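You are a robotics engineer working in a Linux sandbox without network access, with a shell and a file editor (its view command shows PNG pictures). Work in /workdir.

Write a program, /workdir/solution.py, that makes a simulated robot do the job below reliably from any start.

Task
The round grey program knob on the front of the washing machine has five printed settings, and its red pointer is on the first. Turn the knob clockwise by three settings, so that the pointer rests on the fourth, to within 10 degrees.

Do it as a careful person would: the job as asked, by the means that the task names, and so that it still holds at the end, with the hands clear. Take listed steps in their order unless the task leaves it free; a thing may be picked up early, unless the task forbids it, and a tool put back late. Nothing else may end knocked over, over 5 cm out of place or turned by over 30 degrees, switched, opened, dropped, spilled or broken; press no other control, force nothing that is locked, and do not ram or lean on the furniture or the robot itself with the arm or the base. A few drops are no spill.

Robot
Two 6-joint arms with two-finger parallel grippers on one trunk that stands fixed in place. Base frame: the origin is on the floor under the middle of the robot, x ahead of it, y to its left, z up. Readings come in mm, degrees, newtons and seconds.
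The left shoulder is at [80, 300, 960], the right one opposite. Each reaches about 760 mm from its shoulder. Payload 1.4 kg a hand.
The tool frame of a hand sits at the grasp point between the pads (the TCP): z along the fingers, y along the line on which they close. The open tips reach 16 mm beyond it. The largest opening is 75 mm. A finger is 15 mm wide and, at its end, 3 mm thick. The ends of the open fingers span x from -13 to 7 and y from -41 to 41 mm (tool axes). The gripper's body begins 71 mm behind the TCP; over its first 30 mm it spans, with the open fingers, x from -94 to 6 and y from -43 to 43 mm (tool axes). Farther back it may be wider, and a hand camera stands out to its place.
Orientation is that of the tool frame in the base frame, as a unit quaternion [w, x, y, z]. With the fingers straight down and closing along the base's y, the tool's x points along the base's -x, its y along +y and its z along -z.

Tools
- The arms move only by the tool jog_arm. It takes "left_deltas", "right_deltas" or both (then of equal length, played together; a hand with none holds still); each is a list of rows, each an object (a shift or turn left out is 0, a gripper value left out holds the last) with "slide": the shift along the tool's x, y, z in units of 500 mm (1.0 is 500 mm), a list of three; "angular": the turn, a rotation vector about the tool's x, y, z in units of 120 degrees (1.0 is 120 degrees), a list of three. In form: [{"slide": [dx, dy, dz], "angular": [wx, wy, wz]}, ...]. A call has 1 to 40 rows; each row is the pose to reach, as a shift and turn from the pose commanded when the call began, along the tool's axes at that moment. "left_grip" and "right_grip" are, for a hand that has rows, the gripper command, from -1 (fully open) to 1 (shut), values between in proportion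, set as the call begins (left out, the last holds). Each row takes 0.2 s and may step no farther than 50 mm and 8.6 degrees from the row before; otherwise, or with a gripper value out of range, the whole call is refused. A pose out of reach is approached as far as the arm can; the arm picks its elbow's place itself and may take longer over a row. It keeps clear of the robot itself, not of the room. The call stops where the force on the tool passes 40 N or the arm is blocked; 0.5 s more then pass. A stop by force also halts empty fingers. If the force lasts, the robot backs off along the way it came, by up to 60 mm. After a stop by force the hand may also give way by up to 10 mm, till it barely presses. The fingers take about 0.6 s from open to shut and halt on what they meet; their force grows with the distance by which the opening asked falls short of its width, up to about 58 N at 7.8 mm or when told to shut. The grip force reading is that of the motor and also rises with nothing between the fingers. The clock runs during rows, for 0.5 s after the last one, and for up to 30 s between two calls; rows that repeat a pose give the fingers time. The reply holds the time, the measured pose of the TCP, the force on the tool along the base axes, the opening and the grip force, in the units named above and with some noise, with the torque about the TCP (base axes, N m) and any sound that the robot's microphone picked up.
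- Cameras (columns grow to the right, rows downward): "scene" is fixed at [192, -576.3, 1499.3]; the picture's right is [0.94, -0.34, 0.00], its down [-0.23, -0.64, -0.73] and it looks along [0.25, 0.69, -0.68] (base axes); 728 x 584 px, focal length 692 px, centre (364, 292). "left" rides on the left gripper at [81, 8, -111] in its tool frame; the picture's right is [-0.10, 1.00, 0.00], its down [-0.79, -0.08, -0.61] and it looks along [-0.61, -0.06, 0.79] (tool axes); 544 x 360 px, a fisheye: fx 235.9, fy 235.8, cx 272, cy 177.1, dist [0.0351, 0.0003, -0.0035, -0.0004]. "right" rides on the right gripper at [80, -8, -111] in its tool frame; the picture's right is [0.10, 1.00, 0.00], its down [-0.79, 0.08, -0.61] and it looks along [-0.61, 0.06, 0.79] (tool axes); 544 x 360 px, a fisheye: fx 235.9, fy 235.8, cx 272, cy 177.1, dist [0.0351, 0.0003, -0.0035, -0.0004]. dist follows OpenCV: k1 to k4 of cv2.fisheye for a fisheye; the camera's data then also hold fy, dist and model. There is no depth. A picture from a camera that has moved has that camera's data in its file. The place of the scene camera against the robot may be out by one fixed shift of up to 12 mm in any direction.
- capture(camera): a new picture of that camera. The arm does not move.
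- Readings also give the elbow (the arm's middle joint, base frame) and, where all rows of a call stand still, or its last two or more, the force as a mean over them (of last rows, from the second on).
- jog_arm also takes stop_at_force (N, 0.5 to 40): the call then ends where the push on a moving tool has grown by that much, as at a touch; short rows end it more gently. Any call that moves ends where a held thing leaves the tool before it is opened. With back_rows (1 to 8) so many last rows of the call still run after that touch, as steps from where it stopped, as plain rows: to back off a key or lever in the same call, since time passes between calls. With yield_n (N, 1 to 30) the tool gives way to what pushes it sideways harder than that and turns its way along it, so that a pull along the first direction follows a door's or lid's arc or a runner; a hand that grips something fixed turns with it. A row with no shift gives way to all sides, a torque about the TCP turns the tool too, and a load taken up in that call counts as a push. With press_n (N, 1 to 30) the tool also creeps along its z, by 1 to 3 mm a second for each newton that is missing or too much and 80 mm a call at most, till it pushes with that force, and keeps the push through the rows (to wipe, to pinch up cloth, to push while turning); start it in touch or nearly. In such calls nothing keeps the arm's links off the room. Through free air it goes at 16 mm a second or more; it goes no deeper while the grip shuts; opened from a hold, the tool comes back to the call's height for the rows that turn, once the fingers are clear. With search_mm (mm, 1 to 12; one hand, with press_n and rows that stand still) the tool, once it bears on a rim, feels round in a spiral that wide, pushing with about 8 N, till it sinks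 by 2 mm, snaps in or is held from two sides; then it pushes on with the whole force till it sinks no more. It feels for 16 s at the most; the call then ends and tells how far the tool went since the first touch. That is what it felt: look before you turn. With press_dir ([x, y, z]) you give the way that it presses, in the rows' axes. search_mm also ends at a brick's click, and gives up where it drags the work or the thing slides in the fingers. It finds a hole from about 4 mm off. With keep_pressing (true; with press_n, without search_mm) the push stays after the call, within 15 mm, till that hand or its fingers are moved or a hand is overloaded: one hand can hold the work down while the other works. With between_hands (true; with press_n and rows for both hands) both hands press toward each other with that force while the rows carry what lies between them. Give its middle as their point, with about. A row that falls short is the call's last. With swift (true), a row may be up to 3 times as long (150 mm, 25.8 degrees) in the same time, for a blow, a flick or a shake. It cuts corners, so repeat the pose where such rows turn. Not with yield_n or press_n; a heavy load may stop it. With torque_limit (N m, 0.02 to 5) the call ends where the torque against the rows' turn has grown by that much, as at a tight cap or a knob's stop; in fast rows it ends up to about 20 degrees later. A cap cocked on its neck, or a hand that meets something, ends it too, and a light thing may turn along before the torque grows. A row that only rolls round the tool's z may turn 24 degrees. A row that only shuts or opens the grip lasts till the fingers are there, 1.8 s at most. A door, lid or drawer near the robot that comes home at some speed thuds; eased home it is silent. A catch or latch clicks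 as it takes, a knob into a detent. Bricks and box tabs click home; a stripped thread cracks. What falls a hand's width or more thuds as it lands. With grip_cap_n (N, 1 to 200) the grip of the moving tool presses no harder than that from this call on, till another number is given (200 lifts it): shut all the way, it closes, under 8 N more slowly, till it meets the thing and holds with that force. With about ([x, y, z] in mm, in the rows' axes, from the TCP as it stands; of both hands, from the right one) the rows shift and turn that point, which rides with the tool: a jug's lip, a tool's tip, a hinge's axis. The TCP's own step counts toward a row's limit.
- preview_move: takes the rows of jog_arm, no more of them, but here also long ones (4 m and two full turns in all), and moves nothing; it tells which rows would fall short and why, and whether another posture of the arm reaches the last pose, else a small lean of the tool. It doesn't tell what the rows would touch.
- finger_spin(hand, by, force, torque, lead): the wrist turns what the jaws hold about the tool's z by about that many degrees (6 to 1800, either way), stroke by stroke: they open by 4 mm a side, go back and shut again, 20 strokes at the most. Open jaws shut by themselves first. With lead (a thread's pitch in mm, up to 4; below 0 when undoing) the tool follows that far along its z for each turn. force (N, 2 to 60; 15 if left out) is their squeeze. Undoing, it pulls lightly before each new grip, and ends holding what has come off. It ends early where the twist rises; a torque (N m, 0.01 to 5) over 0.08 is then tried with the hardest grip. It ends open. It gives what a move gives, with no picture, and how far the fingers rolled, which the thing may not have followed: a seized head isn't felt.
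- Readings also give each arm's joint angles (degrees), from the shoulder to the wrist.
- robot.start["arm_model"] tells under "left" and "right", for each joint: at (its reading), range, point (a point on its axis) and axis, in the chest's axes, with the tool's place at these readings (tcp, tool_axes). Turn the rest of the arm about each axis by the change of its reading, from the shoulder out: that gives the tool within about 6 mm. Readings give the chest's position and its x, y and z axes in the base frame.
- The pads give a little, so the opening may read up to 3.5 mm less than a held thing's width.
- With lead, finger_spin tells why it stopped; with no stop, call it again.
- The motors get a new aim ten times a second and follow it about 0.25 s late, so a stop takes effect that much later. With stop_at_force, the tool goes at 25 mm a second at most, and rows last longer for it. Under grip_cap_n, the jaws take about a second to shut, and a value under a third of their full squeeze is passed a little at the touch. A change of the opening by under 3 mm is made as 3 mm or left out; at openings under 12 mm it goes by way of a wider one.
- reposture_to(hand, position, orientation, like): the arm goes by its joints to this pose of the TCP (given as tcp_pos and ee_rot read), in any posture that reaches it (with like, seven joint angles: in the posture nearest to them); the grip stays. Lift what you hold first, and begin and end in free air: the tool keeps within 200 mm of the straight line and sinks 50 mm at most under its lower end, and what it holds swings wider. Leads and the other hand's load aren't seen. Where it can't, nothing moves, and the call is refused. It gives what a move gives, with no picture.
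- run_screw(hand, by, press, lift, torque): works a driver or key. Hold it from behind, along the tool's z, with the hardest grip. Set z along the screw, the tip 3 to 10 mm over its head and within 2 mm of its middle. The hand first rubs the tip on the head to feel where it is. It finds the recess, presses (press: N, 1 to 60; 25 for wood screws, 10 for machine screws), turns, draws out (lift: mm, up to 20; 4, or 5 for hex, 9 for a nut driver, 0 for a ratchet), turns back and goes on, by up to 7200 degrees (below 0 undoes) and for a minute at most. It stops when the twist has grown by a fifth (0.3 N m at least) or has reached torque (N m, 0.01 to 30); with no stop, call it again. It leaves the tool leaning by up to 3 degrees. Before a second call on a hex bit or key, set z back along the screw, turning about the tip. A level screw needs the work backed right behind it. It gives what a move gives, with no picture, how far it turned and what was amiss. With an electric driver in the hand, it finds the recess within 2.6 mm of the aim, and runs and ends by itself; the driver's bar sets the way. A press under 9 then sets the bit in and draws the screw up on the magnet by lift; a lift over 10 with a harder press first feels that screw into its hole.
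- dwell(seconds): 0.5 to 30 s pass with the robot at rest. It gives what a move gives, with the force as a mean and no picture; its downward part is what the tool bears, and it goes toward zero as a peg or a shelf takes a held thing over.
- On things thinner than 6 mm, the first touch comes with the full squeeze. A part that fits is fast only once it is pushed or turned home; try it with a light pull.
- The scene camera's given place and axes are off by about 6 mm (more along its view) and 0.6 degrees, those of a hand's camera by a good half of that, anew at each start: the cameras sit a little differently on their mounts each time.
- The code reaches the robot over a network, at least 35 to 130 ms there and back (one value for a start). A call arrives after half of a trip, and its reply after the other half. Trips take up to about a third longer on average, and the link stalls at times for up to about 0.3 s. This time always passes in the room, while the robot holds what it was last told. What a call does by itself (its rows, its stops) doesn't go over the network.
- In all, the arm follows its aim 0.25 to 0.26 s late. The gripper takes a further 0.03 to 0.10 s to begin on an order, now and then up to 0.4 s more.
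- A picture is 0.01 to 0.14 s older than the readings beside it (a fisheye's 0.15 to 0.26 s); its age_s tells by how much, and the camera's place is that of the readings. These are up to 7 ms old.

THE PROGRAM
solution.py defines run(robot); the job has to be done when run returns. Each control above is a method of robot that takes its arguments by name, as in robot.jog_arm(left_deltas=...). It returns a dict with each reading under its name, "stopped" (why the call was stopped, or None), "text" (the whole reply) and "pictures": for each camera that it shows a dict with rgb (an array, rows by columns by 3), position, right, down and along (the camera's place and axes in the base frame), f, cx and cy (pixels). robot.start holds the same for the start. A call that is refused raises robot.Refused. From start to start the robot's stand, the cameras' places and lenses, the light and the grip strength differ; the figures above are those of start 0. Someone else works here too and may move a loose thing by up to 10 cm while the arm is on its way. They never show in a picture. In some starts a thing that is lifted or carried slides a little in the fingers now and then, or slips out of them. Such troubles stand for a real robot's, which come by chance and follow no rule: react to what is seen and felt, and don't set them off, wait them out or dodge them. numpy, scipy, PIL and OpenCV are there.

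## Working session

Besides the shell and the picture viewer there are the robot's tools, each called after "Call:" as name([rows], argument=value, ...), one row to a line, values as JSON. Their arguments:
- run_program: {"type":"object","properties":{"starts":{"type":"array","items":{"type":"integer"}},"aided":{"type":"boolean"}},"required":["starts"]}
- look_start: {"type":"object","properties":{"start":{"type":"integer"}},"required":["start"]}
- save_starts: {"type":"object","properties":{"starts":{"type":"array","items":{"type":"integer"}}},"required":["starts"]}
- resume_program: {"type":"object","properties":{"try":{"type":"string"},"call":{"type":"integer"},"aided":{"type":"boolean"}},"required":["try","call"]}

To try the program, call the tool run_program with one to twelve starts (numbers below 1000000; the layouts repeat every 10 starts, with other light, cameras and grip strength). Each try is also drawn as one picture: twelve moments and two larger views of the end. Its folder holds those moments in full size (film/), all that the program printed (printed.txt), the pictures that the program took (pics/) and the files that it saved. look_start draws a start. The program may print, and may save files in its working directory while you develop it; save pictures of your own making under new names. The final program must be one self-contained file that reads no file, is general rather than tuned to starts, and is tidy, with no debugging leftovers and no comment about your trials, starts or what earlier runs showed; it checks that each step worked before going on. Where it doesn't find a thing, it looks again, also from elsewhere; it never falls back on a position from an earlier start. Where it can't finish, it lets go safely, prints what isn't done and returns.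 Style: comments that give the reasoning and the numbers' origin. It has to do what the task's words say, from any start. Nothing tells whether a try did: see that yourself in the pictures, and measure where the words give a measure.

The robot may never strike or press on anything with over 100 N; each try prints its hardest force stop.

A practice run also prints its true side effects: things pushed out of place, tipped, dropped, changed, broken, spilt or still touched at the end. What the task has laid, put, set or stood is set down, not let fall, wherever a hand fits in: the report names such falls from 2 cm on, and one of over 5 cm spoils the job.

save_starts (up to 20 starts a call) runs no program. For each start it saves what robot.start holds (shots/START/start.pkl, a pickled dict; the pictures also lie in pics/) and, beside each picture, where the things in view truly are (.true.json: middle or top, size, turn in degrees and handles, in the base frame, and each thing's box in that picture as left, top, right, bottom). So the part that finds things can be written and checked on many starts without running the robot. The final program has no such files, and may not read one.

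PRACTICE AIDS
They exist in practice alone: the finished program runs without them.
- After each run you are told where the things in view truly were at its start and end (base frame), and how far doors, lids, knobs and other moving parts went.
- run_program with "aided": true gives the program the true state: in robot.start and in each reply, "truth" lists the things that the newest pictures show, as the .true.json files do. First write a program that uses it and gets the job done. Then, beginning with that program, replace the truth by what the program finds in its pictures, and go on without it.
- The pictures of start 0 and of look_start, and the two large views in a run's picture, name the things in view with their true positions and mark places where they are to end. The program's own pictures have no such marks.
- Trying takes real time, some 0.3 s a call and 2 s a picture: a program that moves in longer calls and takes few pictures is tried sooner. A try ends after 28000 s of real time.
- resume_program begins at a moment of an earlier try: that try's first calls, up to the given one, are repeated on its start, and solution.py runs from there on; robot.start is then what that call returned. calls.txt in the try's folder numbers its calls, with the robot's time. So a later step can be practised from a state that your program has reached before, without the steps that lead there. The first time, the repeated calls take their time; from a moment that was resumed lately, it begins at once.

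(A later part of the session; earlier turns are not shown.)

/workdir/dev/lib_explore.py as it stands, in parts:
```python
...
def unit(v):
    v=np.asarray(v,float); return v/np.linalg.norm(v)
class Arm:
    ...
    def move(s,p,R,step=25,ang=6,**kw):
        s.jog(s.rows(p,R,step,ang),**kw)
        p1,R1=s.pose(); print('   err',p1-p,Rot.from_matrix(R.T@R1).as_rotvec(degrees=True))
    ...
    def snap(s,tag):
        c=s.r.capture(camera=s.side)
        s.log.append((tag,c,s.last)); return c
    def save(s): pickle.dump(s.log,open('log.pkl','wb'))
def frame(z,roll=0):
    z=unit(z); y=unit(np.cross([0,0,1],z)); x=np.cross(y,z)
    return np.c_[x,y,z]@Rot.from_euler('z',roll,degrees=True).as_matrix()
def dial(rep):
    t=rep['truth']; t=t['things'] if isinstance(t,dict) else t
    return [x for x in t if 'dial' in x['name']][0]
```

Call:
run_program(starts=[0], aided=true)

```text
start 0: the program ran to its end; ended at 33 s after 34 calls; force stops 0; side effects: none; picture: runs/003_start0/film.png
truly, at the start (base frame, mm): wash program dial middle [600.0, 95.0, 911.0], turned to -0.0 degrees (shut 0.0, open 200.0); detergent drawer middle [401.0, 228.0, 894.0], slid to 125.0 (shut 0.0, open 170.0); laundry detergent jug middle [750.0, 247.0, 1114.0], turned -3.0 degrees; spot gel bottle middle [757.0, 375.0, 1110.0], turned -5.0 degrees; fabric rinse bottle middle [788.0, 110.0, 1069.0], turned -3.0 degrees; fabric rinse bottle cap middle [788.0, 110.0, 1146.0], turned -3.0 degrees; scent bead bottle middle [859.0, 364.0, 1105.0], turned -5.0 degrees; stain spray trigger middle [849.0, 213.0, 1150.0], turned to -0.0 degrees (shut 0.0, open 20.0); stain spray middle [862.0, 184.0, 1083.0], turned -65.0 degrees; washer power button middle [711.0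, -20.0, 881.0], slid to -0.0 (shut 0.0, open 4.0); washer start button middle [757.0, -66.0, 881.0], slid to -0.0 (shut 0.0, open 4.0)
truly, at the end (base frame, mm): wash program dial middle [600.0, 95.0, 911.0], turned to 144.1 degrees (shut 0.0, open 200.0); detergent drawer middle [401.0, 228.0, 894.0], slid to 125.0 (shut 0.0, open 170.0); washer power button middle [711.0, -20.0, 881.0], slid to -0.0 (shut 0.0, open 4.0); washer start button middle [757.0, -66.0, 881.0], slid to -0.0 (shut 0.0, open 4.0); laundry detergent jug middle [750.0, 247.0, 1114.0], turned -3.0 degrees; spot gel bottle middle [757.0, 375.0, 1110.0], turned -5.0 degrees; fabric rinse bottle middle [788.0, 110.0, 1069.0], turned -3.0 degrees; laundry detergent jug cap middle [742.0, 247.0, 1239.0], turned -3.0 degrees; washer door middle [558.0, 67.0, 585.0], turned to 4.5 degrees (shut 0.0, open 125.0); fabric rinse bottle cap middle [788.0, 110.0, 1146.0], turned -3.0 degrees; scent bead bottle middle [859.0, 364.0, 1105.0], turned -5.0 degrees; stain spray trigger middle [849.0, 213.0, 1150.0], turned to -0.0 degrees (shut 0.0, open 20.0); stain spray middle [862.0, 184.0, 1083.0], turned -65.0 degrees
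truly, parts that move: wash program dial turns from 0 (shut) to 200 (open) degrees: -0 at the start, -0 to 144.2 on the way, 144.1 at the end; detergent drawer slides from 0 (shut) to 170 (open) mm: 125 at the start, 125 to 125 on the way, 125 at the end; stain spray trigger turns from 0 (shut) to 20 (open) degrees: -0 at the start, -0 to -0 on the way, -0 at the end; washer power button slides from 0 (shut) to 4 (open) mm: -0 at the start, -0 to -0 on the way, -0 at the end; washer start button slides from 0 (shut) to 4 (open) mm: -0 at the start, -0 to -0 on the way, -0 at the end; washer door turns from 0 (shut) to 125 (open) degrees: 4.5 at the start, 4.5 to 4.5 on the way, 4.5 at the end
3.9, 87.9, 916.2] F [-7.5, -6.0, 2.6] T [-0.11, -0.24, 0.11] o 47.9 17.3 q [36.3, 47.6, 0.0, 82.9, -22.7, 82.6, -34.8] None []
2 41.1 [] [ 0.9  0.5 42.9] [ 0.2 -2.2  1.5]
t 20.6 p [594.4, 87.2, 916.6] F [-11.4, -7.4, 2.1] T [-0.13, -0.39, -0.12] o 47.9 17.5 q [35.1, 47.7, 0.0, 81.2, -20.9, 81.7, -20.0] None []
3 56.0 [] [ 1.   0.7 58.1] [ 0.9 -2.7  1.3]
t 22.0 p [593.5, 88.0, 917.4] F [-1.4, -1.2, 1.6] T [-0.19, -0.08, 0.06] o 47.9 17.1 q [34.0, 48.0, 0.0, 80.0, -19.9, 80.6, -5.2] None []
4 70.7 [] [ 1.   0.5 73.2] [-0.5 -3.1  0.9]
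t 23.4 p [593.7, 87.8, 917.7] F [-2.3, -2.3, 0.3] T [-0.09, -0.24, 0.18] o 47.9 16.8 q [32.7, 48.4, 0.0, 79.4, -19.7, 79.4, 9.3] None []
5 85.5 [] [ 1.1  0.3 88.1] [-0.3 -3.4  0.8]
t 24.8 p [594.6, 87.0, 917.7] F [-3.6, -1.8, 2.6] T [-0.18, -0.11, 0.04] o 47.9 16.5 q [31.5, 49.0, 0.0, 79.2, -20.0, 78.5, 23.9] None []
6 100.1 [] [  1.6   0.3 103.1] [ 0.9 -3.8  0.9]
t 26.8 p [594.8, 87.0, 918.0] F [-3.0, -1.2, 1.5] T [-0.31, -0.03, -0.05] o 47.6 17.1 q [30.4, 49.6, 0.0, 79.3, -20.3, 77.4, 38.9] None []
7 115.0 [] [  1.6   0.5 118.6] [ 0.9 -4.1  1. ]
t 28.2 p [594.8, 87.0, 917.9] F [-1.5, -1.5, 2.7] T [-0.3, -0.05, -0.07] o 47.6 16.6 q [29.5, 50.3, 0.0, 79.8, -21.2, 76.5, 53.4] None []
8 129.6 [] [  1.4   0.6 133.3] [ 1. -4.  1.]
t 29.6 p [594.9, 86.6, 917.4] F [-7.8, -4.4, 2.7] T [-0.24, -0.09, -0.03] o 47.6 16.5 q [28.9, 51.0, 0.0, 81.1, -23.2, 75.8, 68.4] None []
9 144.2 [] [  1.6   0.3 148.6] [ 1.4 -3.6  0.9]
time: 29.6
left_tcp_pos: [495.7, 304.0, 1036.3]
left_ee_rot: [0.248, -0.001, 0.969, 0.004]
left_force: [-0.6, 0.0, -0.5]
left_ft_torque: [0.01, 0.0, -0.03]
left_opening: 75.0
left_finger_force: 0.0
left_joint angles: [-0.3, 21.0, 0.0, 68.6, 61.7, 90.4, -0.3]
left_elbow: [174.0, 301.1, 1207.0]
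right_tcp_pos: [594.9, 86.6, 917.4]
right_ee_rot: [0.306, 0.206, 0.784, 0.499]
right_force: [-7.8, -4.4, 2.7]
right_ft_torque: [-0.24, -0.09, -0.03]
right_opening: 47.6
right_finger_force: 16.5
right_joint angles: [28.9, 51.0, 0.0, 81.1, -23.2, 75.8, 68.4]
right_elbow: [257.0, -191.1, 1126.2]
right joints allow a turn about the tool's z of: [40.0, -190.0]
chest position: [-0.1, -0.0, 960.1]
chest axes: [[1.0, 0.0, 0.0], [0.0, 1.0, 0.0], [0.0, 0.0, 1.0]]
t 31.2 p [594.8, 87.4, 918.2] F [-2.2, -1.4, 2.0] T [-0.1, -0.01, -0.04] o 74.5 0.1 q [28.9, 51.2, 0.0, 81.2, -23.7, 75.8, 69.2] None []
144.2
t 33.1 p [525.8, 24.5, 933.5] F [5.2, 3.2, -2.3] T [-0.01, 0.08, -0.08] o 74.5 0.0 q [25.8, 32.7, 0.0, 109.5, -31.6, 72.2, 68.9] None []
144.1
```

```bash
cd /workdir; head -24 runs/003_start0/printed.txt; python3 -c "
import pickle,numpy as np
from PIL import Image
L=pickle.load(open('runs/003_start0/log.pkl','rb'))
print([t for t,c,l in L])
o=[L[i][1]['pictures']['right']['rgb'][::-1,::-1] for i in (0,1,2,6,9,12,13,14,14)]
Image.fromarray(np.vstack([np.hstack(o[:3]),np.hstack(o[3:6]),np.hstack(o[6:9])])).save('dev/b.png')
"
```

```text
t 3.4 p [433.8, -75.1, 995.0] F [-0.2, -0.4, 4.1] T [-0.03, 0.12, -0.06] o 75.0 0.2 q [24.5, -4.1, 0.0, 134.5, -22.0, 71.2, -6.1] None []
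   err [ 1.8 -2.1  6.3] [ 0.5 -0.6  0.2]
t 6.8 p [540.1, 39.9, 930.2] F [-2.8, -2.4, 2.1] T [-0.03, 0.13, 0.03] o 75.0 0.1 q [37.2, 33.5, 0.0, 109.9, -34.5, 81.9, -77.3] None []
   err [-4.8  0.  -6.3] [-0.8 -0.5  0.2]
t 7.9 p [568.9, 64.9, 929.1] F [-6.1, -5.8, 1.2] T [0.09, -0.03, 0.01] o 75.0 0.1 q [37.7, 40.5, 0.0, 99.1, -32.0, 83.0, -77.4] None []
   err [0.5 1.5 3.5] [ 0.5 -0.1 -0.2]
t 8.7 p [569.1, 65.0, 927.0] F [-1.3, -2.2, 2.1] T [0.03, 0.1, 0.0] o 75.0 0.1 q [37.7, 40.8, 0.0, 99.0, -32.0, 83.0, -77.4] None []
   err [0.7 1.6 1.4] [ 0.4 -0.2 -0.1]
t 10.3 p [592.0, 84.1, 914.4] F [-5.4, -5.3, 1.5] T [0.05, -0.06, 0.03] o 75.0 0.0 q [37.8, 47.7, 0.0, 88.9, -28.1, 83.1, -77.4] None []
   err [ 0.1 -2.8 -0.3] [-0.3  0.  -0.2]
t 11.3 p [592.0, 88.4, 915.1] F [-7.2, -6.3, 1.1] T [0.0, -0.11, 0.08] o 75.0 0.1 q [38.3, 48.2, 0.0, 88.0, -27.8, 83.8, -77.2] None []
   err [0.1 1.5 0.4] [-0.   0.1 -0.1]
t 14.9 p [592.3, 88.3, 914.9] F [-3.8, -3.2, 1.2] T [-0.04, 0.0, 0.06] o 48.2 17.7 q [38.2, 48.2, 0.0, 87.9, -27.8, 83.7, -77.2] None []
0.0
t 16.3 p [593.5, 87.4, 915.0] F [-8.2, -5.6, 1.2] T [0.0, -0.39, 0.13] o 47.9 17.5 q [37.9, 48.0, 0.0, 86.3, -26.3, 84.1, -63.8] None []
0 12.2 [] [ 0.6  0.6 13.3] [ 0.6 -0.9  1.3]
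t 17.7 p [593.2, 88.3, 915.3] F [-3.6, -3.2, 2.9] T [-0.33, 0.04, 0.2] o 47.9 17.3 q [37.4, 47.7, 0.0, 84.5, -24.2, 84.0, -49.3] None []
1 26.2 [] [ 0.9  0.9 28. ] [-0.4 -1.1  1.6]
t 19.1 p [593.9, 87.9, 916.2] F [-7.5, -6.0, 2.6] T [-0.11, -0.24, 0.11] o 47.9 17.3 q [36.3, 47.6, 0.0, 82.9, -22.7, 82.6, -34.8] None []
2 41.1 [] [ 0.9  0.5 42.9] [ 0.2 -2.2  1.5]
t 20.6 p [594.4, 87.2, 916.6] F [-11.4, -7.4, 2.1] T [-0.13, -0.39, -0.12] o 47.9 17.5 q [35.1, 47.7, 0.0, 81.2, -20.9, 81.7, -20.0] None []
3 56.0 [] [ 1.   0.7 58.1] [ 0.9 -2.7  1.3]
t 22.0 p [593.5, 88.0, 917.4] F [-1.4, -1.2, 1.6] T [-0.19, -0.08, 0.06] o 47.9 17.1 q [34.0, 48.0, 0.0, 80.0, -19.9, 80.6, -5.2] None []
4 70.7 [] [ 1.   0.5 73.2] [-0.5 -3.1  0.9]
['pre', 'at', 'shut', 't0', 't1', 't2', 't3', 't4', 't5', 't6', 't7', 't8', 't9', 'open', 'back']
```

View /workdir/dev/b.png

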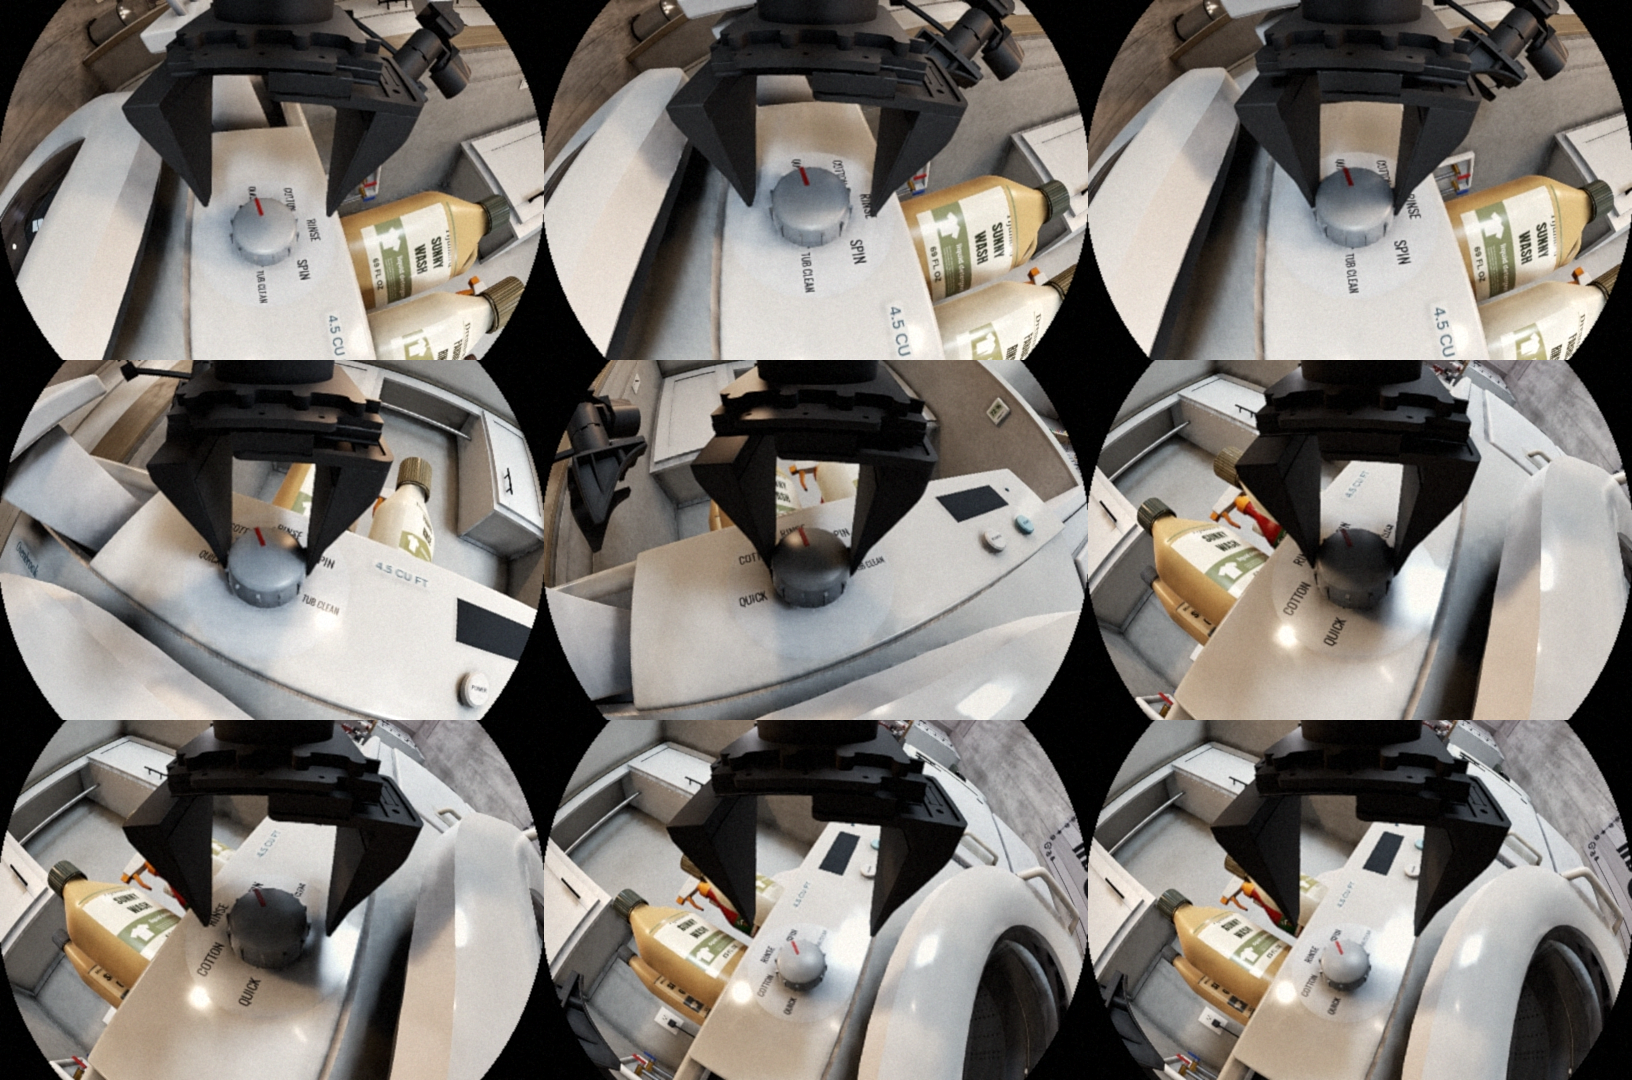

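```bash
cd /workdir; cat dev/lib_explore.py > solution.py; cat >> solution.py <<'EOF'
CAM=np.array([80,-8,-111.])
def view(C,T):
    R=frame(np.array(T)-C)@Rot.from_euler('y',14,degrees=True).as_matrix()
    return C-R@CAM,R
def around(T,look,D,az,el):
    B=frame(look)
    d=B@Rot.from_euler('xy',[az,el],degrees=True).as_matrix()[:,2]
    return view(T-D*d,T)
def run(robot):
    a=Arm(robot)
    a.log.append(('start',{'pictures':robot.start['pictures'],'truth':robot.start['truth']},{k:v for k,v in robot.start.items() if k!='pictures'}))
    try: d=dial(robot.start)
    except Exception: return
    K=np.array(d['centre']); ax=unit(d['axis']); F=K-ax*12
    C=np.array([300,-330,1000.])
    for i,c in enumerate((C,C+[-40,90,30])):
        a.move(*view(c,c+[np.cos(.6),np.sin(.6),-.15])); a.snap('s%d'%i)
    P=F+np.array([-11,11,-3])
    for az,el in ((0,0),(12,0),(0,14),(-12,0)):
        a.move(*around(P,P-c,330,az,el)); a.snap('a%d_%d'%(az,el))
    for az,el in ((-18,0),(0,20),(18,0),(0,0)):
        a.move(*around(F,ax,230,az,el)); a.snap('b%d_%d'%(az,el))
    for roll in (-25,0,25):
        a.move(F-ax*50,frame(ax,roll)); a.snap('p%d'%roll)
    a.move(F-ax*150,frame(ax))
    a.save()
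EOF
```

```text
(no output)
```

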